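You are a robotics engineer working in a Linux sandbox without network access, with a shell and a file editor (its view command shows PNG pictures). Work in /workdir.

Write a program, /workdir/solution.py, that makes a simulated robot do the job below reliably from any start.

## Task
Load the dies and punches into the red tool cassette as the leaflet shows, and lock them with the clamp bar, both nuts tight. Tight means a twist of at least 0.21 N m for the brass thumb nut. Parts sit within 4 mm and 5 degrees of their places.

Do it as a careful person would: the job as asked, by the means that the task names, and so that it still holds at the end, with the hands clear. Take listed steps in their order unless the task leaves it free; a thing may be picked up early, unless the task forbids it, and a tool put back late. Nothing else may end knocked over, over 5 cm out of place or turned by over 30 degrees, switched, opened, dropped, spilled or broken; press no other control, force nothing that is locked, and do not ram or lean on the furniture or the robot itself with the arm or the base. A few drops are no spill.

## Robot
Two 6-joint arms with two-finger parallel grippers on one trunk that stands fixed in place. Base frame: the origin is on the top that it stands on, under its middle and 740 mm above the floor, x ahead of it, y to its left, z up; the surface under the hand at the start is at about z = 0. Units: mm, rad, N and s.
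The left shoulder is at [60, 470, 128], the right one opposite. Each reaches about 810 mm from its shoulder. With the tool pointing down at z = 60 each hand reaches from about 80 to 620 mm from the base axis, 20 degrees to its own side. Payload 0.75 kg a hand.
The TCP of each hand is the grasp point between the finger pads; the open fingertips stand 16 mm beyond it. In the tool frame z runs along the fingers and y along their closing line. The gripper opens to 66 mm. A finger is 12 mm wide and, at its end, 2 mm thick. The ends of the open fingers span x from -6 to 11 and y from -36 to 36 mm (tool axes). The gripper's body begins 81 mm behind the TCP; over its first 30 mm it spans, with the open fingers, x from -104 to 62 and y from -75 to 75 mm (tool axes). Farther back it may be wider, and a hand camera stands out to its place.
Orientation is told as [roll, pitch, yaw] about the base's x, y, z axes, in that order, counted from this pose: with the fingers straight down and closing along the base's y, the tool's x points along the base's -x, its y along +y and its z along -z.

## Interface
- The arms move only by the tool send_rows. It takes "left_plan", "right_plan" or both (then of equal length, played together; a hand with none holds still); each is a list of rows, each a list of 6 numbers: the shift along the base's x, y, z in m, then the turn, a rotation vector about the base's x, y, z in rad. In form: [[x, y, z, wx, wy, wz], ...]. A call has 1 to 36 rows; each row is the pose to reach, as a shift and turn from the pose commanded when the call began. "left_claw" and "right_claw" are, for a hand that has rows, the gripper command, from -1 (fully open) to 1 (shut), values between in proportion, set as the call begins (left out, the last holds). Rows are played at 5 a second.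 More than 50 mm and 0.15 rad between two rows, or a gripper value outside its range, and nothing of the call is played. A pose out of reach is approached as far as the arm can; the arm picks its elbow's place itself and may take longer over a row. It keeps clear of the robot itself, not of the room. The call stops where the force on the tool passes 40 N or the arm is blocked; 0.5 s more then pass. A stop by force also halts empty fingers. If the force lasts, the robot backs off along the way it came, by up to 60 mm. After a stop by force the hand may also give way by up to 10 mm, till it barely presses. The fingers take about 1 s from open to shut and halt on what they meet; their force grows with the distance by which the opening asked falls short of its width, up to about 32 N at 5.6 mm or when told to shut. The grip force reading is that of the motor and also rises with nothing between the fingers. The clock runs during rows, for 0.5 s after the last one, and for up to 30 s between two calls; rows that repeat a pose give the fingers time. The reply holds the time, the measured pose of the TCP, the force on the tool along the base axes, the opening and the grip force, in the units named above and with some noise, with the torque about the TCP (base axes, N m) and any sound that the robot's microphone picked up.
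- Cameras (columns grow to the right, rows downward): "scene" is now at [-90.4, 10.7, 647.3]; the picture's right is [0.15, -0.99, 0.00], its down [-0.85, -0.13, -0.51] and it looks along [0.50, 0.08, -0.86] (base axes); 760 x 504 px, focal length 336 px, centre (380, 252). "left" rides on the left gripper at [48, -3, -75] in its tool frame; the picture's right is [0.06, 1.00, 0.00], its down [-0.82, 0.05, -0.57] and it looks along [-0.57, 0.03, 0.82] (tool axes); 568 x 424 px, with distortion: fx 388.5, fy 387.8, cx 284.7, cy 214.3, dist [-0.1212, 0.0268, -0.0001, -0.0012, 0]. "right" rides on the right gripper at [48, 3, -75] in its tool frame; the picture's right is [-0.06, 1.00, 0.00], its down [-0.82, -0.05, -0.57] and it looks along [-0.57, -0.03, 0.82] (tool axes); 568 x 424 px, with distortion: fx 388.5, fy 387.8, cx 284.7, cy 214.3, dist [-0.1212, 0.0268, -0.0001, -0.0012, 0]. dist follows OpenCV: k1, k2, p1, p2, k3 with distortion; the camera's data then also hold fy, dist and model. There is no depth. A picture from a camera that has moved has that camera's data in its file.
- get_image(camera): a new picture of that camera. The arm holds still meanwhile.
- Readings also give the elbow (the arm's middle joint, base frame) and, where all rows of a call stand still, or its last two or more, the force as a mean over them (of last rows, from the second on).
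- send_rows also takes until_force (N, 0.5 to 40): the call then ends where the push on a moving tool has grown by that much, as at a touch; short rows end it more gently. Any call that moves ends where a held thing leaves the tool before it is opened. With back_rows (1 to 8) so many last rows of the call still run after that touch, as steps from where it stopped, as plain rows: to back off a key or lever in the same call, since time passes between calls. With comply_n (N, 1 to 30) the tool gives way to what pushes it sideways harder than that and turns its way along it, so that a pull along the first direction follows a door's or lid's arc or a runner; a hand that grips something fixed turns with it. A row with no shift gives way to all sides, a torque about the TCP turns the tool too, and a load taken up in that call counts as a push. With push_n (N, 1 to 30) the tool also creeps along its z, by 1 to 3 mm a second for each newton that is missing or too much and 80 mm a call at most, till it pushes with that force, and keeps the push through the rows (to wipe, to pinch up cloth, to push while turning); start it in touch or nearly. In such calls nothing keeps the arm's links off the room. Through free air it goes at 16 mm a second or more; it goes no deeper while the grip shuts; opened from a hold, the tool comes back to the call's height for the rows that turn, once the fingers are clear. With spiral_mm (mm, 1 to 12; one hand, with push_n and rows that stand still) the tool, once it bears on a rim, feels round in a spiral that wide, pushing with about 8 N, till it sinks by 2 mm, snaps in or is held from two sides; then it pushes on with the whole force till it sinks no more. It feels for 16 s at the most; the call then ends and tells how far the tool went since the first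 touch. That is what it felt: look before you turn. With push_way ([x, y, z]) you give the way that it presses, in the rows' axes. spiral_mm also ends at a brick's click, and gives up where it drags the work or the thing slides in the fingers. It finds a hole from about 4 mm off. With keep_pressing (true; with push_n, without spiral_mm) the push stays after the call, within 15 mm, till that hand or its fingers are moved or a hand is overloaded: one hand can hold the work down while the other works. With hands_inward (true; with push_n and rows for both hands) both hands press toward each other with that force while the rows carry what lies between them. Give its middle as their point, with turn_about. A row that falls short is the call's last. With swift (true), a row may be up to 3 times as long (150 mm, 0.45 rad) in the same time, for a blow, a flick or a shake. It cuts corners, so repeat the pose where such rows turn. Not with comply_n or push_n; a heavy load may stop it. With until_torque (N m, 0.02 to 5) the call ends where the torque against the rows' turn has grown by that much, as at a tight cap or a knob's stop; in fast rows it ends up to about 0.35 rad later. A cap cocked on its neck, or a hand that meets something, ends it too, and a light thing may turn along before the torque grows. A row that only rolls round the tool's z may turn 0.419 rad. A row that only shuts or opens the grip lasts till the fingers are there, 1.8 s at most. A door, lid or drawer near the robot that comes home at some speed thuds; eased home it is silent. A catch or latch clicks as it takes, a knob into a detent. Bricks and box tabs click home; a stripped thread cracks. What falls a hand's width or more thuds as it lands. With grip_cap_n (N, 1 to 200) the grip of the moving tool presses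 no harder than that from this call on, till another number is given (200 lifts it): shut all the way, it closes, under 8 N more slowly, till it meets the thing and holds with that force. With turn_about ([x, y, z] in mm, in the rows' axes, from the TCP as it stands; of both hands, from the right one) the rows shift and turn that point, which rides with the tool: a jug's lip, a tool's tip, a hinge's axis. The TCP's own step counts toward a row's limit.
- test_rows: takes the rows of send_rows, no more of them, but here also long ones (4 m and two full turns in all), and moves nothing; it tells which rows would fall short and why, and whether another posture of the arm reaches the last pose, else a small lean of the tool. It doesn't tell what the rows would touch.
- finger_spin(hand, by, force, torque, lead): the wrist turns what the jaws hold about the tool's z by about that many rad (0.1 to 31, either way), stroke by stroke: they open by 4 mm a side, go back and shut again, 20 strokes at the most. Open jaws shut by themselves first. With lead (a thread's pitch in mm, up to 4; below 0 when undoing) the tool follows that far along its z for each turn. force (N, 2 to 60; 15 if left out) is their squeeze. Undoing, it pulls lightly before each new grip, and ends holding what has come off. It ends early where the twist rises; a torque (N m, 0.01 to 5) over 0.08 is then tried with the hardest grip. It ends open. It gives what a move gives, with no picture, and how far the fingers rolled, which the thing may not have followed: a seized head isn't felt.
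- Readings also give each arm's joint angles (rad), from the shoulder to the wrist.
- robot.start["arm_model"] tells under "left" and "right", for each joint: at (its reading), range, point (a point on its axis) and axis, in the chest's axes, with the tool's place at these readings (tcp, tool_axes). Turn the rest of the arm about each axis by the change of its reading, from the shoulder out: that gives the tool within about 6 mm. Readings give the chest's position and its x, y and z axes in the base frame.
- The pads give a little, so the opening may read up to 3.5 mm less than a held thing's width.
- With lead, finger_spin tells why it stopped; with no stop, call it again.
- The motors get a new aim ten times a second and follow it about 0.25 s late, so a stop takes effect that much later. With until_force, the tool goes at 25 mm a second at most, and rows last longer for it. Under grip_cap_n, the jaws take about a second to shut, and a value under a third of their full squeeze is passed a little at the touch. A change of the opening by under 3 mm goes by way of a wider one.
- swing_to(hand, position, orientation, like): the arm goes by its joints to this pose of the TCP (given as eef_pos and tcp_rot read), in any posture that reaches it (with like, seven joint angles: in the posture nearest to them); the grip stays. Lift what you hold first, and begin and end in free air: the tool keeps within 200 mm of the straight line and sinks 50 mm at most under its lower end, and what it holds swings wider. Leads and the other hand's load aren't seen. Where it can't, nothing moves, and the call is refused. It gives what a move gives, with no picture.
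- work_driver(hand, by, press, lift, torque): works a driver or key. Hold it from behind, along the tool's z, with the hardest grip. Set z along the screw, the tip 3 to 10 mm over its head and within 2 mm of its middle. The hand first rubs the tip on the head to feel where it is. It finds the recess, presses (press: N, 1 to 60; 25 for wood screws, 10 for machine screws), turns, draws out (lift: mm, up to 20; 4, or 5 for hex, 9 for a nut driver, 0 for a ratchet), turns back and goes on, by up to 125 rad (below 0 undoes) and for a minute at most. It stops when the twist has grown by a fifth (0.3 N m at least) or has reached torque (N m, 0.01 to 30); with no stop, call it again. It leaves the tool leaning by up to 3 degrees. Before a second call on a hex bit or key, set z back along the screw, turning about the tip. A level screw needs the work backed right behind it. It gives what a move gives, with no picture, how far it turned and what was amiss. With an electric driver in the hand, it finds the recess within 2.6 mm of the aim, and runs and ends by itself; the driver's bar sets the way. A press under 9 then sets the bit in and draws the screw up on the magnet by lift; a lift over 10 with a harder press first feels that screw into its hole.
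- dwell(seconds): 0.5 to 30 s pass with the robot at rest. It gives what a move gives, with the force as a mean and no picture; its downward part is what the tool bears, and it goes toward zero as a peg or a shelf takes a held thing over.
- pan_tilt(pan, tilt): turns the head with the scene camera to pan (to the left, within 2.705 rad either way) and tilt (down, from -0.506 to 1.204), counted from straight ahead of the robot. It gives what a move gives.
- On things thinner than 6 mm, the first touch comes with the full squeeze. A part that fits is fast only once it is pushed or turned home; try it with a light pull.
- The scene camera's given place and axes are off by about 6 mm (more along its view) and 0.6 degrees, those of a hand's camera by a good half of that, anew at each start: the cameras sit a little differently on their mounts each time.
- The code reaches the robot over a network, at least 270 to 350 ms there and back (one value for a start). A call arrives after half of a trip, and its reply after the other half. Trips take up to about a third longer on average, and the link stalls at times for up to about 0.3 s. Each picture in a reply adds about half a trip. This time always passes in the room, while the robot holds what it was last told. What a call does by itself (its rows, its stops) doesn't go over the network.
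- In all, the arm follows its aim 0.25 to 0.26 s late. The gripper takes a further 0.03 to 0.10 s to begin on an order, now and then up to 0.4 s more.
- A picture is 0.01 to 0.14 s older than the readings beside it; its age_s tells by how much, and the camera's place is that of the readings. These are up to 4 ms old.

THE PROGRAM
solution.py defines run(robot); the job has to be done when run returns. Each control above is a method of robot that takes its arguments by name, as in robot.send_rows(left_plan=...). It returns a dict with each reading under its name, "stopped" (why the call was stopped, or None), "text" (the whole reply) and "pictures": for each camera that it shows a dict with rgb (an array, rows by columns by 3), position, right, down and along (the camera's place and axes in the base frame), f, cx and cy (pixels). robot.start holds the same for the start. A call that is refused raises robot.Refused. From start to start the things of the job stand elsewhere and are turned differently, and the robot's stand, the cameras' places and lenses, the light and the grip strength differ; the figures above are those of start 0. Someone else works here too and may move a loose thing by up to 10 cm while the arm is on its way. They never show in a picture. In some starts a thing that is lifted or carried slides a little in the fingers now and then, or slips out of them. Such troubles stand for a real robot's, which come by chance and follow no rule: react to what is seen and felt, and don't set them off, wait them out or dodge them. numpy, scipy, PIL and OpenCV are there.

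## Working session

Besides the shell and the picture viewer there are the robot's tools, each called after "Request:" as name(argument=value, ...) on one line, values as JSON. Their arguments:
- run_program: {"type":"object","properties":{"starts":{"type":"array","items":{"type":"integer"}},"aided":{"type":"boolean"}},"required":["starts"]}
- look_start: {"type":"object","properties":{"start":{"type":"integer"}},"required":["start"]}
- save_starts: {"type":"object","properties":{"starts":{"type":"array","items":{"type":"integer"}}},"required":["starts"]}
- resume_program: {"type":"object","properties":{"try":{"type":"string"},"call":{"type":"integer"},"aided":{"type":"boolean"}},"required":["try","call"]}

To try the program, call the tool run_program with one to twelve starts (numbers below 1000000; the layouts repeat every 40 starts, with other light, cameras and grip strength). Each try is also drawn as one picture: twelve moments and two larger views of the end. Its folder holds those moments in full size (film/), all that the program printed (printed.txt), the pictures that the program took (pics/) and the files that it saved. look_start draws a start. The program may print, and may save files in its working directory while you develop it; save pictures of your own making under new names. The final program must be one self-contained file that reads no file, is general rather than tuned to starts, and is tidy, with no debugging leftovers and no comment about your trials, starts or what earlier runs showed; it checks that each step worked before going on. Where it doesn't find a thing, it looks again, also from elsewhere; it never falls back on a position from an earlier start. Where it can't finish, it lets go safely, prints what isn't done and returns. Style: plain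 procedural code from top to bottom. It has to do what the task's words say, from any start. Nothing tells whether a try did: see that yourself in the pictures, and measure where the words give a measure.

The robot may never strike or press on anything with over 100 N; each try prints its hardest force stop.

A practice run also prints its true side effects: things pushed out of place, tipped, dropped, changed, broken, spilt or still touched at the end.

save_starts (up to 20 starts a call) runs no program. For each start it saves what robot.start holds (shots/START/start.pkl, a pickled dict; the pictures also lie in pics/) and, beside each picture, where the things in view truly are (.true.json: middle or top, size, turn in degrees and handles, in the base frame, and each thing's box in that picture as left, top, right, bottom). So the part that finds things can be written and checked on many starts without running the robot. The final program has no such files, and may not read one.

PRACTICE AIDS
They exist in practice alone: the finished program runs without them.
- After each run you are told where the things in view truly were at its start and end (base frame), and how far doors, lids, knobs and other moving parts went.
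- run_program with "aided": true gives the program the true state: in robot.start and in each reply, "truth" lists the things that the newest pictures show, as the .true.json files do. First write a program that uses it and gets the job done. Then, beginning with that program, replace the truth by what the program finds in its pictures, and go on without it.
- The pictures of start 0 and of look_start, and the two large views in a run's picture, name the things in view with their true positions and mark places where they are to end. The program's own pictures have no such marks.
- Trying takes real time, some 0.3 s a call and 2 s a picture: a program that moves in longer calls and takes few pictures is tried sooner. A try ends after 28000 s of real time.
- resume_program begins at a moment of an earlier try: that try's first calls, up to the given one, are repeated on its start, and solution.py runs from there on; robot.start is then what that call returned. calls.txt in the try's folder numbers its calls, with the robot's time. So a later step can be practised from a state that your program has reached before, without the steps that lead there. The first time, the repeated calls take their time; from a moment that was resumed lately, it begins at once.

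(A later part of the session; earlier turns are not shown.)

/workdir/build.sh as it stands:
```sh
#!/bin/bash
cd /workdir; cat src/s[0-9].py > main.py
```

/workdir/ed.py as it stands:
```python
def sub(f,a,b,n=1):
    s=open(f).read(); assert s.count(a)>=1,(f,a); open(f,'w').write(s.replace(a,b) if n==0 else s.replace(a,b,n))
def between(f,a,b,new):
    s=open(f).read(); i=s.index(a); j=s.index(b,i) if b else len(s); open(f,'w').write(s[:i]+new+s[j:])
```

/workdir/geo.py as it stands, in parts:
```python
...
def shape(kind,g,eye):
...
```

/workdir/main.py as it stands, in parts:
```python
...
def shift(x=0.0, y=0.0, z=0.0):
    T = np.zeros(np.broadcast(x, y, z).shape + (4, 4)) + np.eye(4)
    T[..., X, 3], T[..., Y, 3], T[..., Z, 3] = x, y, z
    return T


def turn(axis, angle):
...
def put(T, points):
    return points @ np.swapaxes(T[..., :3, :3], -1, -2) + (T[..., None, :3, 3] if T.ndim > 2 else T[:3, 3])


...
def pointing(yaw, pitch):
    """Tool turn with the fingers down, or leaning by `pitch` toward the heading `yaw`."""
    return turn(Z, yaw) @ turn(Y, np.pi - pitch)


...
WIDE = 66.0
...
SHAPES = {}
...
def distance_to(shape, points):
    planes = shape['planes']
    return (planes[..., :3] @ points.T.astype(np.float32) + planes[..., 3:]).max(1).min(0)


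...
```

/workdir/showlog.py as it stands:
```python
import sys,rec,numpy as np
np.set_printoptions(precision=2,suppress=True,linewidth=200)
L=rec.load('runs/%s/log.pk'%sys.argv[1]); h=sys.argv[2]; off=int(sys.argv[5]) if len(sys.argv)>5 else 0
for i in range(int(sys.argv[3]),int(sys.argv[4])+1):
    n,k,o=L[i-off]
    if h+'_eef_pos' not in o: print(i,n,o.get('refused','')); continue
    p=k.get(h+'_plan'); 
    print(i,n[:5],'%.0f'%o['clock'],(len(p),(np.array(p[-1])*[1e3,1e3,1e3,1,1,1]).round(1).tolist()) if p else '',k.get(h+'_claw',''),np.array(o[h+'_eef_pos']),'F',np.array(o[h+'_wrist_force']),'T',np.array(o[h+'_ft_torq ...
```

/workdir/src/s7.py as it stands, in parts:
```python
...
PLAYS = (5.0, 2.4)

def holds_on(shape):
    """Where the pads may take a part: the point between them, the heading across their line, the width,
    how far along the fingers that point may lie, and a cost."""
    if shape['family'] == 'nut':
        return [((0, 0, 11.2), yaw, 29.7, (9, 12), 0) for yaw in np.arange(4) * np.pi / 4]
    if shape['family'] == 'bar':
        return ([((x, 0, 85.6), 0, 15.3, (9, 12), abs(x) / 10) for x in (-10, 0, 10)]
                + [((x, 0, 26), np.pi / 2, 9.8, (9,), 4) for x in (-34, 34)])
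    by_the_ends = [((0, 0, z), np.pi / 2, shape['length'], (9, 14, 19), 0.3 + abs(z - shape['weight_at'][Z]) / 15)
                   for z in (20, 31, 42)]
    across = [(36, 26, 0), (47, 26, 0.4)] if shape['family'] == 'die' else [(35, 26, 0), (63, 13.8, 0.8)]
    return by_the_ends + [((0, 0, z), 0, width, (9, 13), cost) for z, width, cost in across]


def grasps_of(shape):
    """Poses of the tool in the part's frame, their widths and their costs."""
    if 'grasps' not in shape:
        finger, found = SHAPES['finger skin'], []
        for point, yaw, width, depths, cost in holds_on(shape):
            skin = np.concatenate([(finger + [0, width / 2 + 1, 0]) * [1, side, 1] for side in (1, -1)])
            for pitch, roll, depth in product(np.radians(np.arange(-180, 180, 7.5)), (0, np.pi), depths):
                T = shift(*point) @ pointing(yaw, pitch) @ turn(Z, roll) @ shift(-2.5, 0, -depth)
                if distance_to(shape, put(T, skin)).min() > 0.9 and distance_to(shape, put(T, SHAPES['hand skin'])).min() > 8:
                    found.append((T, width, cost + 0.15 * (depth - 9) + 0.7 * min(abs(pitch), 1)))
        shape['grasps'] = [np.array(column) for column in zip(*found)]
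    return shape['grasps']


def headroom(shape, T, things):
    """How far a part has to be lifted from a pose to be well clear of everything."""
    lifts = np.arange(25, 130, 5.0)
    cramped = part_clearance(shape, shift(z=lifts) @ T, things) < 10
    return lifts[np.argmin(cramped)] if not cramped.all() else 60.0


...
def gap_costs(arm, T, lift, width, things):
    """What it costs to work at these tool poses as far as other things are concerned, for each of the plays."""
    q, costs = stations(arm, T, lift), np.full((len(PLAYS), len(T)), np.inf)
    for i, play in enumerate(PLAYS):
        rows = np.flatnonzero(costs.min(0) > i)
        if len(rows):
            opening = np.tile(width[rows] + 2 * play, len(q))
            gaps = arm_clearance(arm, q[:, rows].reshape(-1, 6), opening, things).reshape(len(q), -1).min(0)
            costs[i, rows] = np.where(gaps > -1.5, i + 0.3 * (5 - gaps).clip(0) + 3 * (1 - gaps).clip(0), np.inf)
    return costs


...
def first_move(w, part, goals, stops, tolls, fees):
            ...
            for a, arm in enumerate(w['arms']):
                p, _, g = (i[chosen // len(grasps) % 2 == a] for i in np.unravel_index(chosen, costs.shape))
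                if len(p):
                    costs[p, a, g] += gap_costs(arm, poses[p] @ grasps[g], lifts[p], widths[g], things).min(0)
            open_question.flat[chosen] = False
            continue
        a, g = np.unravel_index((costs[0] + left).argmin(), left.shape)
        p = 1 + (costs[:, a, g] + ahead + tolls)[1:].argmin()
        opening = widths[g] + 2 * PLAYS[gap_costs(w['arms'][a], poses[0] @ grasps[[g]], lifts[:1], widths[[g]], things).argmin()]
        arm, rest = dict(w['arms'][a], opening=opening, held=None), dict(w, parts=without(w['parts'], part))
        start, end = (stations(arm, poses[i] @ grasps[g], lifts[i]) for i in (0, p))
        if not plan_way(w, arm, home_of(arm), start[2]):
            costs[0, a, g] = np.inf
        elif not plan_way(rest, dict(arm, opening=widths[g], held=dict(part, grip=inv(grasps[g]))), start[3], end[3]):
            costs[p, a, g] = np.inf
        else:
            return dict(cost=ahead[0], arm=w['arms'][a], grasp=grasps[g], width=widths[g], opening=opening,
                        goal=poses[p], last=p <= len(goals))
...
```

View /tmp/o.png

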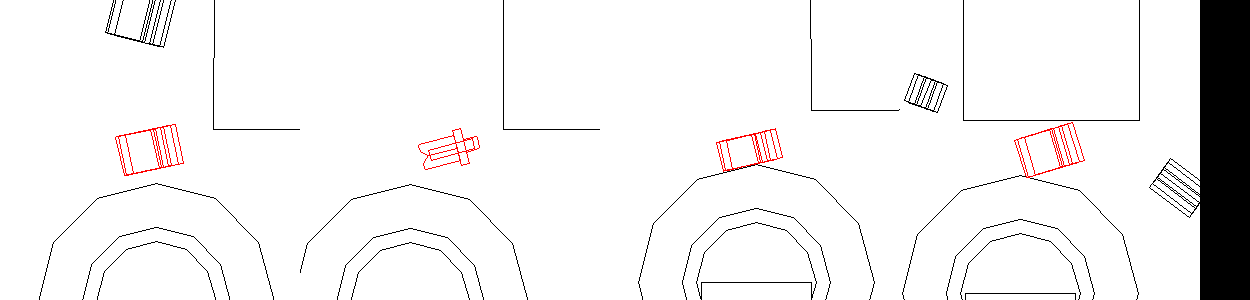

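```bash
cd /workdir; python - <<'E'
from ed import *
between('src/s7.py',"def holds_on(shape):","def headroom(",'''def holds_on(shape):
    """Where the pads may take a part: a frame between them with y along their line, the width, how far along
    the fingers its origin may lie, and a cost."""
    lengthwise = turn(Z, np.pi / 2)
    if shape['family'] == 'nut':
        return [(shift(z=11.2) @ turn(Z, yaw), 29.7, (9, 12), 0) for yaw in np.arange(4) * np.pi / 4]
    if shape['family'] == 'bar':
        return ([(shift(x, 0, 85.6), 15.3, (9, 12), abs(x) / 10) for x in (-10, 0, 10)]
                + [(shift(x, 0, 26) @ lengthwise, 9.8, (9,), 4) for x in (-34, 34)])
    holds = [(shift(z=z) @ lengthwise, shape['length'], (9, 14, 19), 0.3 + abs(z - shape['weight_at'][Z]) / 15)
             for z in (20, 31, 42)]
    if shape['family'] == 'die':
        return holds + [(shift(z=36), 26, (9, 13), 0), (shift(z=47), 26, (9, 13), 0.4),
                        (shift(z=29.4) @ turn(X, np.pi / 2), 58.8, (7,), 1.5)]
    return holds + [(shift(z=35), 26, (9, 13), 0), (shift(z=63), 13.8, (9, 13), 0.8)]


def grasps_of(shape):
    """Poses of the tool in the part's frame, their widths and their costs."""
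    if 'grasps' not in shape:
        finger, found = SHAPES['finger skin'], []
        for pads, width, depths, cost in holds_on(shape):
            skin = np.concatenate([(finger + [0, width / 2 + 1, 0]) * [1, side, 1] for side in (1, -1)])
            for pitch, roll, depth in product(np.radians(np.arange(-180, 180, 7.5)), (0, np.pi), depths):
                T = pads @ pointing(0, pitch) @ turn(Z, roll) @ shift(-2.5, 0, -depth)
                fingers, hand = (distance_to(shape, put(T, points)).min() for points in (skin, SHAPES['hand skin']))
                if fingers > 0.9 and hand > 8:
                    found.append((T, width, cost + 0.15 * abs(depth - 9) + 0.7 * min(abs(pitch), 1)))
        shape['grasps'] = [np.array(column) for column in zip(*found)]
    return shape['grasps']


''')
sub('src/s7.py',"opening = np.tile(width[rows] + 2 * play, len(q))","opening = np.tile(np.minimum(width[rows] + 2 * play, WIDE), len(q))")
sub('src/s7.py',"""        opening = widths[g] + 2 * PLAYS[gap_costs(w['arms'][a], poses[0] @ grasps[[g]], lifts[:1], widths[[g]], things).argmin()]
""","""        play = PLAYS[gap_costs(w['arms'][a], poses[0] @ grasps[[g]], lifts[:1], widths[[g]], things).argmin()]
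        opening = min(widths[g] + 2 * play, WIDE)
""")
E
./build.sh;  python tplan.py 0 4 8 10 > /tmp/tp0.txt 2>&1 & python tplan.py 24 34 30 33 > /tmp/tp1.txt 2>&1; wait; cat /tmp/tp0.txt /tmp/tp1.txt | cut -c1-250
```

```text
0 36s *epR0/26:5.0 epL0/26:2.5 epR7/26:2.6 opR22/26:3.2 bpR22/26:2.8 *gdL90/59:11.4! gdL59/40:4.9 *rdL89/26:8.1 rdL52/26:4.3 *bdL97/50:9.7 *bdL45/50:6.2 bdL7/26:2.6 ydL14/26:2.7 cbL15/15:2.7 nL0/30:2.8 nR0/30:2.8
4 33s epR22/26:2.8 epR0/26:2.5 opR22/26:2.8 bpR7/26:2.6 *gdL90/40:9.7 *gdL45/40:6.1 gdL0/26:2.5 rdL7/26:2.6 *bdL90/59:9.8! bdR29/26:3.1 *ydL90/59:9.1! ydL37/26:3.7 cbL29/15:3.0 nL0/30:2.8 nR22/30:3.3
8 18s epL44/26:3.7 epR37/26:3.3 opL0/26:2.5 bpR45/26:4.3 gdL15/26:2.7 rdL0/26:2.5 *bdL119/50:9.7 *bdL44/50:6.2 bdL0/26:2.5 ydL7/26:2.6 cbL7/15:2.6 nL0/30:2.8 nL0/30:2.8
10 11s epR29/26:3.1 epR7/26:2.6 opL7/26:2.6 bpR22/26:2.8 gdL0/26:2.5 rdL22/26:2.8 bdL0/26:2.5 *ydL112/30:9.8 *ydL44/30:6.3 ydL7/26:2.6 cbL15/15:2.7 nL22/30:3.3 nR0/30:2.8
24 23s epL29/26:3.4 *epR7/26:5.7 epR37/26:3.1 *opR7/26:5.8 opL0/26:2.5 bpR59/14:5.2 *gdL90/59:10.6! gdL59/40:3.8 rdL15/26:2.7 bdL7/26:2.6 ydL0/26:2.5 cbL0/15:2.5 nL0/30:2.8 nL0/30:2.8
34 15s epR29/26:3.4 epR7/26:2.6 opL22/26:2.8 bpR22/26:2.9 gdL0/26:2.5 rdL0/26:2.5 bdL7/26:2.6 *ydL90/59:9.9! ydL37/26:3.9 cbR29/15:3.1 nL0/30:2.8 nR0/30:2.8
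30 18s epR15/26:2.7 epR0/26:2.5 opR7/26:2.6 bpR0/26:3.0 gdL0/26:2.5 rdL0/26:2.5 *bdL97/50:10.0 *bdL44/50:6.3 bdL14/26:2.7 ydL29/26:3.0 cbR22/15:2.8 nL0/30:2.8 nR0/30:2.8
33 29s *epR14/26:5.2 epL0/26:2.5 epR22/14:4.2 opL22/26:3.0 bpR29/26:3.0 gdL0/26:2.5 *rdL67/26:7.5 rdL0/26:2.5 *bdL97/50:10.4 *bdL44/50:6.1 bdL0/26:2.5 ydL0/26:2.5 cbR37/15:3.1 nL22/30:3.3 nL14/30:3.2
```

```bash
cd /workdir; cat solution.py; cat > st.py <<'E'
"""dev: short status of runs: python st.py 031"""
import sys,glob,re
for f in sorted(glob.glob('runs/%s_*/trace.txt'%sys.argv[1])):
    L=open(f).read().split('\n'); print(f.split('/')[1],'|'.join(re.sub(r' +\d+ +PRINT (Setback: )?',' ',l).strip()[:70] for l in L if 'PRINT' in l)[:600])
E
```

```text
import sys; sys.path.insert(0,'/workdir')
import devrun
def run(robot): devrun.run(robot)
```

Request:
run_program(starts=[120,84,114,104,88,90,93,100,106,110,113,116], aided=true)

```text
start 120: the program ran to its end; ended at 1824 s after 735 calls; force stops 0; side effects: none; picture: runs/031_start120/film.png
truly, at the start (base frame, mm): green-banded die middle [211.0, 476.0, 17.0], turned 12.0 degrees; red-banded die middle [323.0, 212.0, 10.0], turned -63.0 degrees; blue-banded die middle [345.0, 485.0, 17.0], turned -14.0 degrees; yellow-banded die middle [145.0, 205.0, 30.0], turned 171.0 degrees; ear punch middle [469.0, -227.0, 40.0], turned -63.0 degrees; orange-banded punch middle [452.0, -343.0, 40.0], turned -121.0 degrees; blue-banded punch middle [127.0, -145.0, 40.0], turned 12.0 degrees; ear punch middle [423.0, -149.0, 40.0], turned -160.0 degrees; clamp bar middle [409.0, 67.0, 47.0], turned -80.0 degrees; brass thumb nut middle [452.0, 264.0, 9.0], turned 44.0 degrees; brass thumb nut middle [333.0, -139.0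, 9.0], turned -40.0 degrees; leaflet middle [598.0, 96.0, 133.0], turned -93.0 degrees; ring binder middle [620.0, 560.0, 159.0], turned -88.0 degrees
truly, at the end (base frame, mm): green-banded die middle [258.0, 81.0, 40.0], turned -90.0 degrees; red-banded die middle [258.0, 51.0, 40.0], turned 90.0 degrees; blue-banded die middle [258.0, 16.0, 40.0], turned 90.0 degrees; yellow-banded die middle [258.0, -26.0, 40.0], turned 90.0 degrees; ear punch middle [322.0, -27.0, 50.0], turned -90.0 degrees; orange-banded punch middle [322.0, 43.0, 50.0], turned 90.0 degrees; blue-banded punch middle [322.0, 13.0, 50.0], turned -90.0 degrees; ear punch middle [322.0, 87.0, 50.0], turned 90.0 degrees; clamp bar middle [290.0, 31.0, 79.0], turned -90.0 degrees; brass thumb nut middle [290.0, 148.0, 49.0], turned 98.0 degrees; brass thumb nut middle [290.0, -88.0, 49.0], turned 24.0 degrees; ring binder middle [620.0, 560.0, 159.0], turned -88.0 degrees
377 Setback: the blue die is not where it was
735 All parts are in the cassette and both nuts are tight.
calls 735 clock 1823 cpu 106 real 1964 MB 325

start 84: the program ran to its end; ended at 1628 s after 706 calls; force stops 0; side effects: none; picture: runs/031_start84/film.png
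truly, at the start (base frame, mm): green-banded die middle [412.0, 366.0, 17.0], turned -17.0 degrees; red-banded die middle [204.0, 56.0, 30.0], turned 64.0 degrees; blue-banded die middle [180.0, 178.0, 17.0], turned 38.0 degrees; yellow-banded die middle [212.0, 430.0, 15.0], turned 108.0 degrees; ear punch middle [33.0, -211.0, 40.0], turned -60.0 degrees; orange-banded punch middle [431.0, -480.0, 40.0], turned 39.0 degrees; blue-banded punch middle [442.0, -190.0, 40.0], turned 70.0 degrees; ear punch middle [222.0, -200.0, 40.0], turned -76.0 degrees; clamp bar middle [426.0, 7.0, 47.0], turned -88.0 degrees; brass thumb nut middle [153.0, 133.0, 9.0], turned 3.0 degrees; brass thumb nut middle [69.0, -58.0, 9.0], turned 32.0 degrees; leaflet middle [595.0, -50.0, 133.0], turned -88.0 degrees
truly, at the end (base frame, mm): green-banded die middle [258.0, 31.0, 40.0], turned -90.0 degrees; red-banded die middle [258.0, 1.0, 40.0], turned -90.0 degrees; blue-banded die middle [258.0, -34.0, 40.0], turned -90.0 degrees; yellow-banded die middle [258.0, -74.0, 40.0], turned 90.0 degrees; ear punch middle [322.0, -77.0, 50.0], turned -90.0 degrees; orange-banded punch middle [322.0, -7.0, 50.0], turned 90.0 degrees; blue-banded punch middle [322.0, -38.0, 50.0], turned 90.0 degrees; ear punch middle [322.0, 37.0, 50.0], turned 90.0 degrees; clamp bar middle [290.0, -21.0, 79.0], turned -90.0 degrees; brass thumb nut middle [290.0, 98.0, 49.0], turned 69.0 degrees; brass thumb nut middle [290.0, -138.0, 49.0], turned 102.0 degrees; ring binder middle [620.0, 510.0, 159.0], turned -88.0 degrees
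706 All parts are in the cassette and both nuts are tight.
calls 706 clock 1627 cpu 103 real 1853 MB 323

start 114: the program ran to its end; ended at 1555 s after 653 calls; force stops 0; side effects: none; picture: runs/031_start114/film.png
truly, at the start (base frame, mm): green-banded die middle [507.0, 320.0, 30.0], turned 149.0 degrees; red-banded die middle [203.0, 195.0, 30.0], turned -172.0 degrees; blue-banded die middle [168.0, 27.0, 30.0], turned -84.0 degrees; yellow-banded die middle [189.0, 476.0, 17.0], turned 13.0 degrees; ear punch middle [294.0, -437.0, 40.0], turned 139.0 degrees; orange-banded punch middle [90.0, -113.0, 40.0], turned 66.0 degrees; blue-banded punch middle [458.0, -337.0, 40.0], turned 30.0 degrees; ear punch middle [450.0, -231.0, 40.0], turned 84.0 degrees; clamp bar middle [424.0, -15.0, 47.0], turned -83.0 degrees; brass thumb nut middle [443.0, 300.0, 9.0], turned -99.0 degrees; brass thumb nut middle [93.0, -216.0, 9.0], turned 160.0 degrees; leaflet middle [620.0, -59.0, 133.0], turned -82.0 degrees
truly, at the end (base frame, mm): green-banded die middle [258.0, 81.0, 40.0], turned 90.0 degrees; red-banded die middle [258.0, 51.0, 40.0], turned 90.0 degrees; blue-banded die middle [258.0, 16.0, 40.0], turned -90.0 degrees; yellow-banded die middle [258.0, -26.0, 40.0], turned 90.0 degrees; ear punch middle [322.0, -27.0, 50.0], turned -90.0 degrees; orange-banded punch middle [322.0, 43.0, 50.0], turned 90.0 degrees; blue-banded punch middle [322.0, 12.0, 50.0], turned 90.0 degrees; ear punch middle [322.0, 87.0, 50.0], turned 90.0 degrees; clamp bar middle [291.0, 31.0, 79.0], turned -90.0 degrees; brass thumb nut middle [290.0, 148.0, 49.0], turned -98.0 degrees; brass thumb nut middle [290.0, -88.0, 49.0], turned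 -138.0 degrees; ring binder middle [620.0, 560.0, 159.0], turned -88.0 degrees
290 Setback: stopped in row 7 (left hand): the held thing left the tool; the comman
653 All parts are in the cassette and both nuts are tight.
calls 653 clock 1554 cpu 84 real 1703 MB 321

start 104: the program ran to its end; ended at 140 s after 119 calls; force stops 0; side effects: none; picture: runs/031_start104/film.png
truly, at the start (base frame, mm): green-banded die middle [196.0, 440.0, 17.0], turned 17.0 degrees; red-banded die middle [501.0, 337.0, 30.0], turned -36.0 degrees; blue-banded die middle [165.0, 310.0, 30.0], turned 53.0 degrees; yellow-banded die middle [260.0, 564.0, 30.0], turned -20.0 degrees; ear punch middle [174.0, -340.0, 40.0], turned -174.0 degrees; orange-banded punch middle [424.0, -110.0, 40.0], turned -102.0 degrees; blue-banded punch middle [427.0, -222.0, 40.0], turned -138.0 degrees; ear punch middle [298.0, -56.0, 40.0], turned -128.0 degrees; clamp bar middle [419.0, 188.0, 47.0], turned -90.0 degrees; brass thumb nut middle [197.0, -21.0, 9.0], turned -139.0 degrees; brass thumb nut middle [190.0, 117.0, 9.0], turned -15.0 degrees; leaflet middle [597.0, 67.0, 133.0], turned -80.0 degrees
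truly, at the end (base frame, mm): green-banded die middle [196.0, 440.0, 17.0], turned 17.0 degrees; red-banded die middle [501.0, 337.0, 30.0], turned -36.0 degrees; blue-banded die middle [165.0, 310.0, 30.0], turned 53.0 degrees; yellow-banded die middle [260.0, 564.0, 30.0], turned -20.0 degrees; ear punch middle [174.0, -340.0, 40.0], turned -174.0 degrees; orange-banded punch middle [424.0, -110.0, 40.0], turned -102.0 degrees; blue-banded punch middle [427.0, -222.0, 40.0], turned -138.0 degrees; ear punch middle [298.0, -56.0, 40.0], turned -128.0 degrees; clamp bar middle [419.0, 188.0, 47.0], turned -90.0 degrees; brass thumb nut middle [197.0, -21.0, 9.0], turned -139.0 degrees; brass thumb nut middle [190.0, 117.0, 9.0], turned -15.0 degrees; ring binder middle [620.0, 660.0, 159.0], turned -88.0 degrees
2 Setback: the right arm cannot follow a straight way
6 Setback: the right arm cannot follow a straight way
10 Setback: the right arm cannot follow a straight way
14 Setback: the right arm cannot follow a straight way
18 Setback: the right arm cannot follow a straight way
22 Setback: the right arm cannot follow a straight way
119 Not done: ear punch
119 Not done: ear punch
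119 Not done: orange punch
119 Not done: blue punch
119 Not done: green die
119 Not done: red die
119 Not done: blue die
119 Not done: yellow die
119 Not done: clamp bar
119 Not done: nut
119 Not done: nut
calls 119 clock 139 cpu 1 real 159 MB 99

start 88: the program ran to its end; ended at 1646 s after 498 calls; force stops 8, the hardest at 40 N; side effects: none; picture: runs/031_start88/film.png
truly, at the start (base frame, mm): green-banded die middle [46.0, 314.0, 30.0], turned 78.0 degrees; red-banded die middle [485.0, 512.0, 30.0], turned 68.0 degrees; blue-banded die middle [193.0, 501.0, 17.0], turned -85.0 degrees; yellow-banded die middle [444.0, 308.0, 30.0], turned 165.0 degrees; ear punch middle [96.0, -229.0, 40.0], turned -39.0 degrees; orange-banded punch middle [86.0, 86.0, 40.0], turned 20.0 degrees; blue-banded punch middle [106.0, -160.0, 40.0], turned -132.0 degrees; ear punch middle [438.0, -84.0, 40.0], turned 136.0 degrees; clamp bar middle [416.0, 113.0, 47.0], turned -85.0 degrees; brass thumb nut middle [335.0, 306.0, 9.0], turned 76.0 degrees; brass thumb nut middle [157.0, 15.0, 9.0], turned 21.0 degrees; ring binder middle [620.0, 660.0, 159.0], turned -88.0 degrees; pen pot middle [690.0, -370.0, 49.0], turned -90.0 degrees; leaflet middle [625.0, 94.0, 133.0], turned -78.0 degrees
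truly, at the end (base frame, mm): green-banded die middle [-47.0, 346.0, 17.0], turned 78.0 degrees; red-banded die middle [485.0, 512.0, 30.0], turned 68.0 degrees; blue-banded die middle [193.0, 501.0, 17.0], turned -85.0 degrees; yellow-banded die middle [444.0, 308.0, 30.0], turned 165.0 degrees; ear punch middle [322.0, 73.0, 50.0], turned -90.0 degrees; orange-banded punch middle [322.0, 144.0, 50.0], turned 90.0 degrees; blue-banded punch middle [322.0, 113.0, 50.0], turned -90.0 degrees; ear punch middle [322.0, 187.0, 50.0], turned 90.0 degrees; clamp bar middle [416.0, 113.0, 47.0], turned -85.0 degrees; brass thumb nut middle [335.0, 306.0, 9.0], turned 76.0 degrees; brass thumb nut middle [157.0, 15.0, 9.0], turned 21.0 degrees
155 Setback: stopped in row 3 (left hand): the force on the tool passed its limit a
158 Setback: stopped in row 4 (left hand): the force on the tool passed its limit a
161 Setback: stopped in row 4 (left hand): the force on the tool passed its limit a
164 Setback: stopped in row 4 (left hand): the force on the tool passed its limit a
167 Setback: stopped in row 10 (left hand): the force on the tool passed its limit 
170 Setback: stopped in row 4 (left hand): the force on the tool passed its limit a
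498 Not done: green die
498 Not done: red die
498 Not done: blue die
498 Not done: yellow die
498 Not done: clamp bar
498 Not done: nut
498 Not done: nut
calls 498 clock 1646 cpu 359 real 1886 MB 297

start 90: the program ran to its end; ended at 1553 s after 695 calls; force stops 0; side effects: none; picture: runs/031_start90/film.png
truly, at the start (base frame, mm): green-banded die middle [278.0, 208.0, 30.0], turned 119.0 degrees; red-banded die middle [95.0, 342.0, 30.0], turned 104.0 degrees; blue-banded die middle [102.0, 271.0, 30.0], turned 125.0 degrees; yellow-banded die middle [263.0, 493.0, 17.0], turned -165.0 degrees; ear punch middle [439.0, -171.0, 40.0], turned 127.0 degrees; orange-banded punch middle [177.0, 52.0, 40.0], turned -66.0 degrees; blue-banded punch middle [423.0, -350.0, 40.0], turned -126.0 degrees; ear punch middle [45.0, -251.0, 40.0], turned -139.0 degrees; clamp bar middle [402.0, 60.0, 47.0], turned -85.0 degrees; brass thumb nut middle [494.0, 45.0, 9.0], turned -52.0 degrees; brass thumb nut middle [292.0, -413.0, 9.0], turned -89.0 degrees; leaflet middle [636.0, -13.0, 133.0], turned -89.0 degrees
truly, at the end (base frame, mm): green-banded die middle [258.0, 81.0, 40.0], turned 90.0 degrees; red-banded die middle [258.0, 51.0, 40.0], turned -90.0 degrees; blue-banded die middle [258.0, 16.0, 40.0], turned -90.0 degrees; yellow-banded die middle [258.0, -25.0, 40.0], turned -90.0 degrees; ear punch middle [322.0, 87.0, 50.0], turned 90.0 degrees; orange-banded punch middle [322.0, 43.0, 50.0], turned -90.0 degrees; blue-banded punch middle [322.0, 13.0, 50.0], turned -90.0 degrees; ear punch middle [322.0, -27.0, 50.0], turned -90.0 degrees; clamp bar middle [291.0, 30.0, 79.0], turned -90.0 degrees; brass thumb nut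 middle [290.0, 148.0, 49.0], turned 176.0 degrees; brass thumb nut middle [290.0, -88.0, 49.0], turned -22.0 degrees; ring binder middle [620.0, 560.0, 159.0], turned -88.0 degrees
695 All parts are in the cassette and both nuts are tight.
calls 695 clock 1553 cpu 78 real 1782 MB 286

start 93: the program ran to its end; ended at 1575 s after 654 calls; force stops 0; side effects: none; picture: runs/031_start93/film.png
truly, at the start (base frame, mm): green-banded die middle [364.0, 209.0, 17.0], turned 80.0 degrees; red-banded die middle [260.0, 493.0, 10.0], turned 149.0 degrees; blue-banded die middle [72.0, 272.0, 30.0], turned 15.0 degrees; yellow-banded die middle [162.0, 212.0, 30.0], turned 146.0 degrees; ear punch middle [53.0, -148.0, 40.0], turned -139.0 degrees; orange-banded punch middle [509.0, -243.0, 40.0], turned 70.0 degrees; blue-banded punch middle [446.0, -154.0, 40.0], turned 56.0 degrees; ear punch middle [284.0, -393.0, 40.0], turned 126.0 degrees; clamp bar middle [432.0, 162.0, 47.0], turned 100.0 degrees; brass thumb nut middle [166.0, 151.0, 9.0], turned 70.0 degrees; brass thumb nut middle [188.0, -62.0, 9.0], turned -89.0 degrees; leaflet middle [623.0, 107.0, 133.0], turned -98.0 degrees; ring binder middle [620.0, 560.0, 159.0], turned -88.0 degrees
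truly, at the end (base frame, mm): green-banded die middle [258.0, 81.0, 40.0], turned 90.0 degrees; red-banded die middle [258.0, 51.0, 40.0], turned -90.0 degrees; blue-banded die middle [258.0, 15.0, 40.0], turned -90.0 degrees; yellow-banded die middle [258.0, -26.0, 40.0], turned 90.0 degrees; ear punch middle [322.0, 87.0, 50.0], turned 90.0 degrees; orange-banded punch middle [322.0, 43.0, 50.0], turned 90.0 degrees; blue-banded punch middle [322.0, 12.0, 50.0], turned 90.0 degrees; ear punch middle [322.0, -27.0, 50.0], turned -90.0 degrees; clamp bar middle [290.0, 30.0, 79.0], turned 90.0 degrees; brass thumb nut middle [290.0, 148.0, 49.0], turned 177.0 degrees; brass thumb nut middle [290.0, -88.0, 49.0], turned -77.0 degrees; ring binder middle [620.0, 560.0, 159.0], turned -88.0 degrees
654 All parts are in the cassette and both nuts are tight.
calls 654 clock 1574 cpu 83 real 1809 MB 315

start 100: the program ran to its end; ended at 1465 s after 649 calls; force stops 0; side effects: none; picture: runs/031_start100/film.png
truly, at the start (base frame, mm): green-banded die middle [434.0, 184.0, 30.0], turned 121.0 degrees; red-banded die middle [326.0, 198.0, 30.0], turned 49.0 degrees; blue-banded die middle [448.0, 299.0, 30.0], turned 112.0 degrees; yellow-banded die middle [26.0, 224.0, 30.0], turned 44.0 degrees; ear punch middle [117.0, -50.0, 40.0], turned -127.0 degrees; orange-banded punch middle [150.0, -302.0, 40.0], turned -8.0 degrees; blue-banded punch middle [389.0, -113.0, 14.0], turned -13.0 degrees; ear punch middle [483.0, -286.0, 40.0], turned 132.0 degrees; clamp bar middle [436.0, -73.0, 47.0], turned -82.0 degrees; brass thumb nut middle [97.0, 53.0, 9.0], turned 54.0 degrees; brass thumb nut middle [158.0, 20.0, 9.0], turned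 -21.0 degrees; leaflet middle [620.0, 42.0, 133.0], turned -84.0 degrees; ring binder middle [620.0, 560.0, 159.0], turned -88.0 degrees
truly, at the end (base frame, mm): green-banded die middle [258.0, 81.0, 40.0], turned 90.0 degrees; red-banded die middle [258.0, 51.0, 40.0], turned 90.0 degrees; blue-banded die middle [258.0, 16.0, 40.0], turned 90.0 degrees; yellow-banded die middle [258.0, -25.0, 40.0], turned 90.0 degrees; ear punch middle [322.0, 87.0, 50.0], turned 90.0 degrees; orange-banded punch middle [322.0, 43.0, 50.0], turned -90.0 degrees; blue-banded punch middle [322.0, 13.0, 50.0], turned 90.0 degrees; ear punch middle [322.0, -27.0, 50.0], turned -90.0 degrees; clamp bar middle [289.0, 29.0, 79.0], turned -90.0 degrees; brass thumb nut middle [290.0, 148.0, 49.0], turned 112.0 degrees; brass thumb nut middle [290.0, -88.0, 49.0], turned 57.0 degrees; ring binder middle [620.0, 560.0, 159.0], turned -88.0 degrees
649 All parts are in the cassette and both nuts are tight.
calls 649 clock 1464 cpu 76 real 1719 MB 283

start 106: the program ran to its end; ended at 1481 s after 644 calls; force stops 0; side effects: none; picture: runs/031_start106/film.png
truly, at the start (base frame, mm): green-banded die middle [243.0, 509.0, 30.0], turned 146.0 degrees; red-banded die middle [129.0, 90.0, 30.0], turned 143.0 degrees; blue-banded die middle [126.0, 213.0, 30.0], turned -150.0 degrees; yellow-banded die middle [415.0, 250.0, 30.0], turned -117.0 degrees; ear punch middle [45.0, -203.0, 40.0], turned -79.0 degrees; orange-banded punch middle [96.0, -126.0, 40.0], turned -164.0 degrees; blue-banded punch middle [317.0, -138.0, 24.0], turned 170.0 degrees; ear punch middle [344.0, -404.0, 40.0], turned 14.0 degrees; clamp bar middle [437.0, -11.0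, 47.0], turned -81.0 degrees; brass thumb nut middle [114.0, -55.0, 9.0], turned 30.0 degrees; brass thumb nut middle [112.0, -195.0, 9.0], turned -149.0 degrees; leaflet middle [624.0, 77.0, 133.0], turned -87.0 degrees
truly, at the end (base frame, mm): green-banded die middle [258.0, 81.0, 40.0], turned 90.0 degrees; red-banded die middle [258.0, 51.0, 40.0], turned -90.0 degrees; blue-banded die middle [258.0, 16.0, 40.0], turned -90.0 degrees; yellow-banded die middle [258.0, -24.0, 40.0], turned 90.0 degrees; ear punch middle [322.0, 87.0, 50.0], turned 90.0 degrees; orange-banded punch middle [322.0, 43.0, 50.0], turned 90.0 degrees; blue-banded punch middle [322.0, 13.0, 50.0], turned -90.0 degrees; ear punch middle [322.0, -27.0, 50.0], turned -90.0 degrees; clamp bar middle [291.0, 29.0, 79.0], turned -90.0 degrees; brass thumb nut middle [290.0, 148.0, 49.0], turned 98.0 degrees; brass thumb nut middle [290.0, -88.0, 49.0], turned -83.0 degrees; ring binder middle [620.0, 560.0, 159.0], turned -88.0 degrees
644 All parts are in the cassette and both nuts are tight.
calls 644 clock 1480 cpu 92 real 1759 MB 296

start 110: the program ran to its end; ended at 1547 s after 675 calls; force stops 0; side effects: none; picture: runs/031_start110/film.png
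truly, at the start (base frame, mm): green-banded die middle [410.0, 236.0, 30.0], turned 51.0 degrees; red-banded die middle [357.0, 383.0, 30.0], turned -122.0 degrees; blue-banded die middle [293.0, 430.0, 17.0], turned 165.0 degrees; yellow-banded die middle [110.0, 299.0, 30.0], turned 81.0 degrees; ear punch middle [399.0, -217.0, 40.0], turned 175.0 degrees; orange-banded punch middle [75.0, -81.0, 40.0], turned -171.0 degrees; blue-banded punch middle [107.0, -317.0, 40.0], turned 153.0 degrees; ear punch middle [438.0, -341.0, 40.0], turned 15.0 degrees; clamp bar middle [372.0, -18.0, 47.0], turned -82.0 degrees; brass thumb nut middle [141.0, 142.0, 9.0], turned 168.0 degrees; brass thumb nut middle [126.0, -177.0, 9.0], turned -129.0 degrees; leaflet middle [555.0, 5.0, 133.0], turned -89.0 degrees
truly, at the end (base frame, mm): green-banded die middle [208.0, 31.0, 40.0], turned -90.0 degrees; red-banded die middle [208.0, 1.0, 40.0], turned -90.0 degrees; blue-banded die middle [208.0, -34.0, 40.0], turned 90.0 degrees; yellow-banded die middle [208.0, -76.0, 40.0], turned -90.0 degrees; ear punch middle [272.0, 37.0, 50.0], turned 90.0 degrees; orange-banded punch middle [272.0, -6.0, 50.0], turned 90.0 degrees; blue-banded punch middle [272.0, -36.0, 50.0], turned 90.0 degrees; ear punch middle [272.0, -77.0, 50.0], turned -90.0 degrees; clamp bar middle [240.0, -20.0, 79.0], turned -90.0 degrees; brass thumb nut middle [240.0, 98.0, 49.0], turned -98.0 degrees; brass thumb nut middle [240.0, -138.0, 49.0], turned -127.0 degrees; ring binder middle [570.0, 510.0, 159.0], turned -88.0 degrees
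291 Setback: stopped in row 8 (left hand): the held thing left the tool; the comman
675 Not done: orange punch
calls 675 clock 1547 cpu 88 real 1778 MB 292

start 113: the program ran to its end; ended at 1958 s after 864 calls; force stops 0; side effects: none; picture: runs/031_start113/film.png
truly, at the start (base frame, mm): green-banded die middle [416.0, 116.0, 30.0], turned 66.0 degrees; red-banded die middle [217.0, 266.0, 10.0], turned 74.0 degrees; blue-banded die middle [380.0, 236.0, 17.0], turned 18.0 degrees; yellow-banded die middle [128.0, 255.0, 30.0], turned 5.0 degrees; ear punch middle [196.0, -367.0, 40.0], turned -88.0 degrees; orange-banded punch middle [136.0, -91.0, 40.0], turned 45.0 degrees; blue-banded punch middle [63.0, -146.0, 40.0], turned -143.0 degrees; ear punch middle [318.0, -89.0, 40.0], turned -159.0 degrees; clamp bar middle [460.0, -89.0, 47.0], turned 94.0 degrees; brass thumb nut middle [208.0, 492.0, 9.0], turned 113.0 degrees; brass thumb nut middle [112.0, 119.0, 9.0], turned -129.0 degrees; leaflet middle [621.0, 100.0, 133.0], turned -95.0 degrees
truly, at the end (base frame, mm): green-banded die middle [258.0, 131.0, 40.0], turned 90.0 degrees; red-banded die middle [258.0, 101.0, 40.0], turned -90.0 degrees; blue-banded die middle [258.0, 66.0, 40.0], turned 90.0 degrees; yellow-banded die middle [258.0, 25.0, 40.0], turned -90.0 degrees; ear punch middle [322.0, 24.0, 50.0], turned -90.0 degrees; orange-banded punch middle [322.0, 94.0, 50.0], turned 90.0 degrees; blue-banded punch middle [322.0, 64.0, 50.0], turned 90.0 degrees; ear punch middle [322.0, 137.0, 50.0], turned 90.0 degrees; clamp bar middle [291.0, 81.0, 79.0], turned 90.0 degrees; brass thumb nut middle [290.0, 198.0, 49.0], turned -172.0 degrees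; brass thumb nut middle [290.0, -38.0, 49.0], turned -27.0 degrees; ring binder middle [620.0, 610.0, 159.0], turned -88.0 degrees
132 Setback: the ear punch has slipped out
179 Setback: the right arm fell short
281 Setback: the green die is not where it was
485 Setback: stopped in row 7 (right hand): the held thing left the tool; the comma
864 All parts are in the cassette and both nuts are tight.
calls 864 clock 1957 cpu 146 real 2180 MB 304

start 116: the program ran to its end; ended at 1581 s after 668 calls; force stops 0; side effects: none; picture: runs/031_start116/film.png
truly, at the start (base frame, mm): green-banded die middle [76.0, 87.0, 30.0], turned 106.0 degrees; red-banded die middle [438.0, 153.0, 30.0], turned -108.0 degrees; blue-banded die middle [132.0, 332.0, 30.0], turned -109.0 degrees; yellow-banded die middle [234.0, 361.0, 30.0], turned -131.0 degrees; ear punch middle [176.0, -318.0, 40.0], turned 15.0 degrees; orange-banded punch middle [469.0, -421.0, 40.0], turned 157.0 degrees; blue-banded punch middle [276.0, -253.0, 40.0], turned 30.0 degrees; ear punch middle [448.0, -295.0, 14.0], turned -84.0 degrees; clamp bar middle [408.0, -50.0, 47.0], turned 84.0 degrees; brass thumb nut middle [115.0, -21.0, 9.0], turned 161.0 degrees; brass thumb nut middle [178.0, -11.0, 9.0], turned 104.0 degrees; leaflet middle [588.0, -140.0, 133.0], turned -90.0 degrees; pen pot middle [690.0, -570.0, 49.0], turned -90.0 degrees
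truly, at the end (base frame, mm): green-banded die middle [258.0, -19.0, 40.0], turned 90.0 degrees; red-banded die middle [258.0, -49.0, 40.0], turned -90.0 degrees; blue-banded die middle [258.0, -84.0, 40.0], turned 90.0 degrees; yellow-banded die middle [258.0, -124.0, 40.0], turned -90.0 degrees; ear punch middle [322.0, -127.0, 50.0], turned -90.0 degrees; orange-banded punch middle [322.0, -56.0, 50.0], turned 90.0 degrees; blue-banded punch middle [322.0, -87.0, 50.0], turned 90.0 degrees; ear punch middle [322.0, -13.0, 50.0], turned 90.0 degrees; clamp bar middle [291.0, -70.0, 79.0], turned 90.0 degrees; brass thumb nut middle [290.0, -188.0, 49.0], turned -111.0 degrees; brass thumb nut middle [290.0, 48.0, 49.0], turned -172.0 degrees; ring binder middle [620.0, 460.0, 159.0], turned -88.0 degrees
297 Setback: the blue die is not where it was
668 All parts are in the cassette and both nuts are tight.
calls 668 clock 1580 cpu 86 real 1826 MB 299
```

```bash
cd /workdir; python showlog.py 031_start104 right 0 4 | cut -c1-200;  python showlog.py 031_start104 left 0 2 | cut -c1-200; awk '$1>=140 && $1<=215' runs/031_start88/trace.txt | grep -v ' at \[' | cut -c1-200 | head -40; python showlog.py 031_start88 left 148 160 | cut -c1-200
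```

```text
0 start 0   [288.3 -27.3 230.1] F [ 0.3 -0.2  0.9] T [0.02 0.01 0.  ] q [1.09 0.57 0.72 0.   1.86 1.09] 65.9 
1 send_ 2   [288.4 -27.4 230. ] F [3.4 7.3 4. ] T [-0.08  0.12  0.05] q [1.09 0.57 0.72 0.   1.86 1.09] 65.9 
2 swing 4   [288.3 -27.4 229.8] F [2.8 5.4 3.5] T [-0.09  0.13  0.02] q [1.09 0.57 0.72 0.   1.86 1.09] 65.9 
3 swing 5   [288.2 -27.4 229.8] F [1.8 2.8 1. ] T [-0.14 -0.03 -0.02] q [1.09 0.57 0.72 0.   1.86 1.09] 65.9 
4 send_ 6 (1, [0.0, 0.0, 0.0, 0.0, 0.0, 0.0]) -1.0 [288.2 -27.4 229.9] F [1.1 4.2 1.2] T [-0.12 -0.03 -0.03] q [1.09 0.57 0.72 0.   1.86 1.09] 65.9 
0 start 0   [277.5 221.2 330. ] F [-1.4 -0.9  0.8] T [ 0.01 -0.01  0.  ] q [ 0.85 -0.03  1.26  0.    1.92  0.85] 65.9 
1 send_ 2 (3, [-30.3, 2.4, -41.8, -0.0, -0.0, -0.0])  [251.5 223.1 286. ] F [ 11.5 -12.3   9.6] T [ 0.24  0.26 -0.07] q [ 0.91 -0.15  1.54  0.    1.74  0.91] 65.9 
2 swing 4   [254.2 432.8 280.5] F [10.9 -3.1  7.9] T [-0.16 -0.35 -0.01] q [ 0.19 -0.52  1.88  0.    1.78  0.18] 65.9 
 144   528 look_over: had 0 now 10 unknown [array([330., 300.]), array([471., 618.]), array([ 672., -357.])]
 145   536 PLAN ear punch    c=[441.1 -83.3  40.1] tilt   0.1 yaw  135.9 score left cost 6.7 theta 45 width 26.0 open 36.0 last False -> c=[140.  200.   40.2] tilt   0.0 yaw    0.0 cpu 2
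 148   546   fit pick ear punch    c=[441.7 -83.7  40.5] tilt   0.3 yaw  135.8 score 116 seen 149 sh [0.76 1.   0.  ] moved [ 0.8  -0.67  0.38 -0.32 -0.24 -0.05]
 152   553   feel True -0.1,0.4,-1.9 -0.6,1.5,-1.8 -0.5,0.2,0.2 -0.0,0.4,0.9
 155   559   STOP stopped in row 3 (left hand): the force on the tool passed its limit at 40 N (the readings are from after the stop); the commanded pose is now the measured one follow travel [438.24 
 155   559 PRINT Setback: stopped in row 3 (left hand): the force on the tool passed its limit at 40 N (the readings are from after the stop); the commanded pose is now the measured one
 155   559 RECOVER left ear punch [438.24 -73.54  45.17]
 158   562   STOP stopped in row 4 (left hand): the force on the tool passed its limit at 40 N (the readings are from after the stop); the commanded pose is now the measured one follow glide [436.5  -
 158   562 PRINT Setback: stopped in row 4 (left hand): the force on the tool passed its limit at 40 N (the readings are from after the stop); the commanded pose is now the measured one
 158   562 RECOVER left ear punch [436.5  -67.95  45.72]
 161   566   STOP stopped in row 4 (left hand): the force on the tool passed its limit at 40 N (the readings are from after the stop); the commanded pose is now the measured one follow glide [433.95 -
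 161   566 PRINT Setback: stopped in row 4 (left hand): the force on the tool passed its limit at 40 N (the readings are from after the stop); the commanded pose is now the measured one
 161   566 RECOVER left ear punch [433.95 -62.26  46.15]
 164   569   STOP stopped in row 4 (left hand): the force on the tool passed its limit at 40 N (the readings are from after the stop); the commanded pose is now the measured one follow glide [431.22 -
 164   569 PRINT Setback: stopped in row 4 (left hand): the force on the tool passed its limit at 40 N (the readings are from after the stop); the commanded pose is now the measured one
 164   569 RECOVER left ear punch [431.22 -56.36  46.88]
 167   574   STOP stopped in row 10 (left hand): the force on the tool passed its limit at 40 N (the readings are from after the stop); the commanded pose is now the measured one follow glide [430.38 
 167   574 PRINT Setback: stopped in row 10 (left hand): the force on the tool passed its limit at 40 N (the readings are from after the stop); the commanded pose is now the measured one
 167   574 RECOVER left ear punch [430.38 -54.43  70.44]
 170   578   STOP stopped in row 4 (left hand): the force on the tool passed its limit at 40 N (the readings are from after the stop); the commanded pose is now the measured one follow glide [427.74 -
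 170   578 PRINT Setback: stopped in row 4 (left hand): the force on the tool passed its limit at 40 N (the readings are from after the stop); the commanded pose is now the measured one
 170   578 RECOVER left ear punch [427.74 -49.03  65.83]
 173   581   STOP stopped in row 4 (left hand): the force on the tool passed its limit at 40 N (the readings are from after the stop); the commanded pose is now the measured one follow glide [425.19 -
 173   581 PRINT Setback: stopped in row 4 (left hand): the force on the tool passed its limit at 40 N (the readings are from after the stop); the commanded pose is now the measured one
 173   581 RECOVER left ear punch [425.19 -43.02  63.83]
 176   585   STOP stopped in row 4 (left hand): the force on the tool passed its limit at 40 N (the readings are from after the stop); the commanded pose is now the measured one follow glide [421.96 -
 176   585 PRINT Setback: stopped in row 4 (left hand): the force on the tool passed its limit at 40 N (the readings are from after the stop); the commanded pose is now the measured one
 176   585 RECOVER left ear punch [421.96 -36.12  59.89]
 181   598   in hand True open 25.5 slid [-0.03  0.05 -0.41  0.16 -0.71  0.09] cpu 1
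 184   603   feel True 0.0,-0.8,-0.2 -0.2,-0.9,0.4 0.6,0.1,-0.1
 185   605   lower from 25 True miss [0.78 0.45 0.14] rot [ 0.03 -0.29  0.08]
 189   610   fit set_down ear punch    c=[140.2 200.3  40.3] tilt   0.0 yaw -149.9 score 94 seen 146 sh [0.75 0.8  0.  ] moved [ 0.24  0.32  0.03 -0.02 -0.02  0.11]
 191   617 look_over: had 10 now 10 unknown [array([330., 300.]), array([471., 642.]), array([ 672., -357.])]
 191   617 inspect
 192   617 look_over: had 10 now 10 unknown [array([330., 300.]), array([471., 642.]), array([ 672., -357.])]
 192   617 PLAN ear punch    c=[140.2 200.3  40.3] tilt   0.0 yaw -149.9 score left cost 2.7 theta 15 width 26.0 open 36.0 last True -> c=[325.4 187.4  50. ] tilt   0.0 yaw   90.1 cpu 0
 195   627   fit pick ear punch    c=[140.  200.2  40.2] tilt   0.1 yaw -149.9 score 117 seen 193 sh [0.73 0.98 0.  ] moved [-0.32 -0.02 -0.08  0.16  0.07 -0.04]
 199   634   feel True -1.3,0.4,0.0 0.9,-0.1,0.2 -0.8,-0.7,-0.3 -0.3,-0.2,1.0
 204   649   in hand True open 25.7 slid [ 0.16 -0.1   7.46  0.59  0.72  0.39] cpu 1
 207   654   feel True -0.6,0.9,-0.9 0.3,0.3,-0.3 0.4,-0.8,1.2
148 get_image 
149 send_ 548 (5, [14.1, -9.2, -4.4, -0.0, -0.0, 0.0])  [425.9 -59.3  66.7] F [-10.4  16.7   2.1] T [0.3  0.1  0.14] q [ 1.02  0.67  1.3  -0.41  0.47  0.56] 36.1 
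150 send_ 550 (4, [6.2, -5.5, -9.4, 0.0, 0.0, -0.0])  [432.  -64.7  57.7] F [-10.3  17.    1.7] T [0.18 0.03 0.09] q [ 1.02  0.71  1.26 -0.41  0.46  0.55] 36.1 
151 send_ 551 (4, [6.8, -6.9, -8.4, -0.0, -0.0, -0.0])  [438.7 -72.4  50.5] F [-11.9  18.8   0.6] T [-0.25 -0.17 -0.08] q [ 1.01  0.75  1.2  -0.4   0.47  0.54] 36.1 
152 send_ 553 (5, [6.7, -6.6, -9.0, 0.0, 0.0, -0.0])  [445.7 -78.8  42. ] F [-12.   19.    1.6] T [-0.24 -0.15 -0.11] q [ 1.01  0.8   1.15 -0.38  0.47  0.52] 36.1 
153 send_ 554 (1, [0.0, 0.0, 0.0, 0.0, 0.0, 0.0]) 1.0 [446.2 -78.8  41.7] F [-11.6  18.7   2.1] T [-0.39 -0.06 -0.12] q [ 1.01  0.8   1.14 -0.38  0.48  0.52] 25.5 
154 send_ 557 (8, [0.4, -3.8, 72.4, -0.1, -0.0, -0.0])  [445.3 -76.9  44.8] F [  7.5 -14.3 -21.2] T [-0.23 -0.19 -0.09] q [ 1.01  0.8   1.11 -0.34  0.54  0.46] 25.5 
155 send_ 559 (25, [-166.0, 194.8, -1.7, 0.7, 0.3, -1.0])  [440.6 -68.2  43.1] F [-14.   20.1  -0.4] T [0.07 0.12 0.16] q [ 1.01  0.78  1.13 -0.33  0.58  0.47] 25.5 stopped in row 3
156 swing 560   [441.8 -68.4  43. ] F [  7.  -11.7  -5.5] T [0.25 0.15 0.09] q [ 1.01  0.79  1.13 -0.33  0.58  0.47] 25.5 
157 send_ 561 (1, [0.0, 0.0, 0.0, 0.0, 0.0, 0.0]) 1.0 [441.8 -68.3  43. ] F [  6.7 -11.6  -4.6] T [0.33 0.13 0.07] q [ 1.01  0.79  1.13 -0.33  0.58  0.47] 25.5 
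158 send_ 562 (18, [-26.4, 35.7, 139.2, -0.0, -0.0, -0.0])  [438.7 -62.6  43.7] F [-8.5 14.3 -1.7] T [-0.12  0.05 -0.02] q [ 1.01  0.77  1.15 -0.33  0.6   0.47] 25.5 stopped in row 4
159 swing 563   [439.2 -62.5  43.7] F [ 3.6 -6.  -5.8] T [ 0.07 -0.05  0.03] q [ 1.01  0.77  1.15 -0.33  0.6   0.47] 25.5 
160 send_ 564 (1, [0.0, 0.0, 0.0, 0.0, 0.0, 0.0]) 1.0 [439.1 -62.5  43.8] F [ 2.6 -5.9 -6.4] T [ 0.1  -0.04  0.03] q [ 1.01  0.77  1.15 -0.33  0.6   0.47] 25.5 
```

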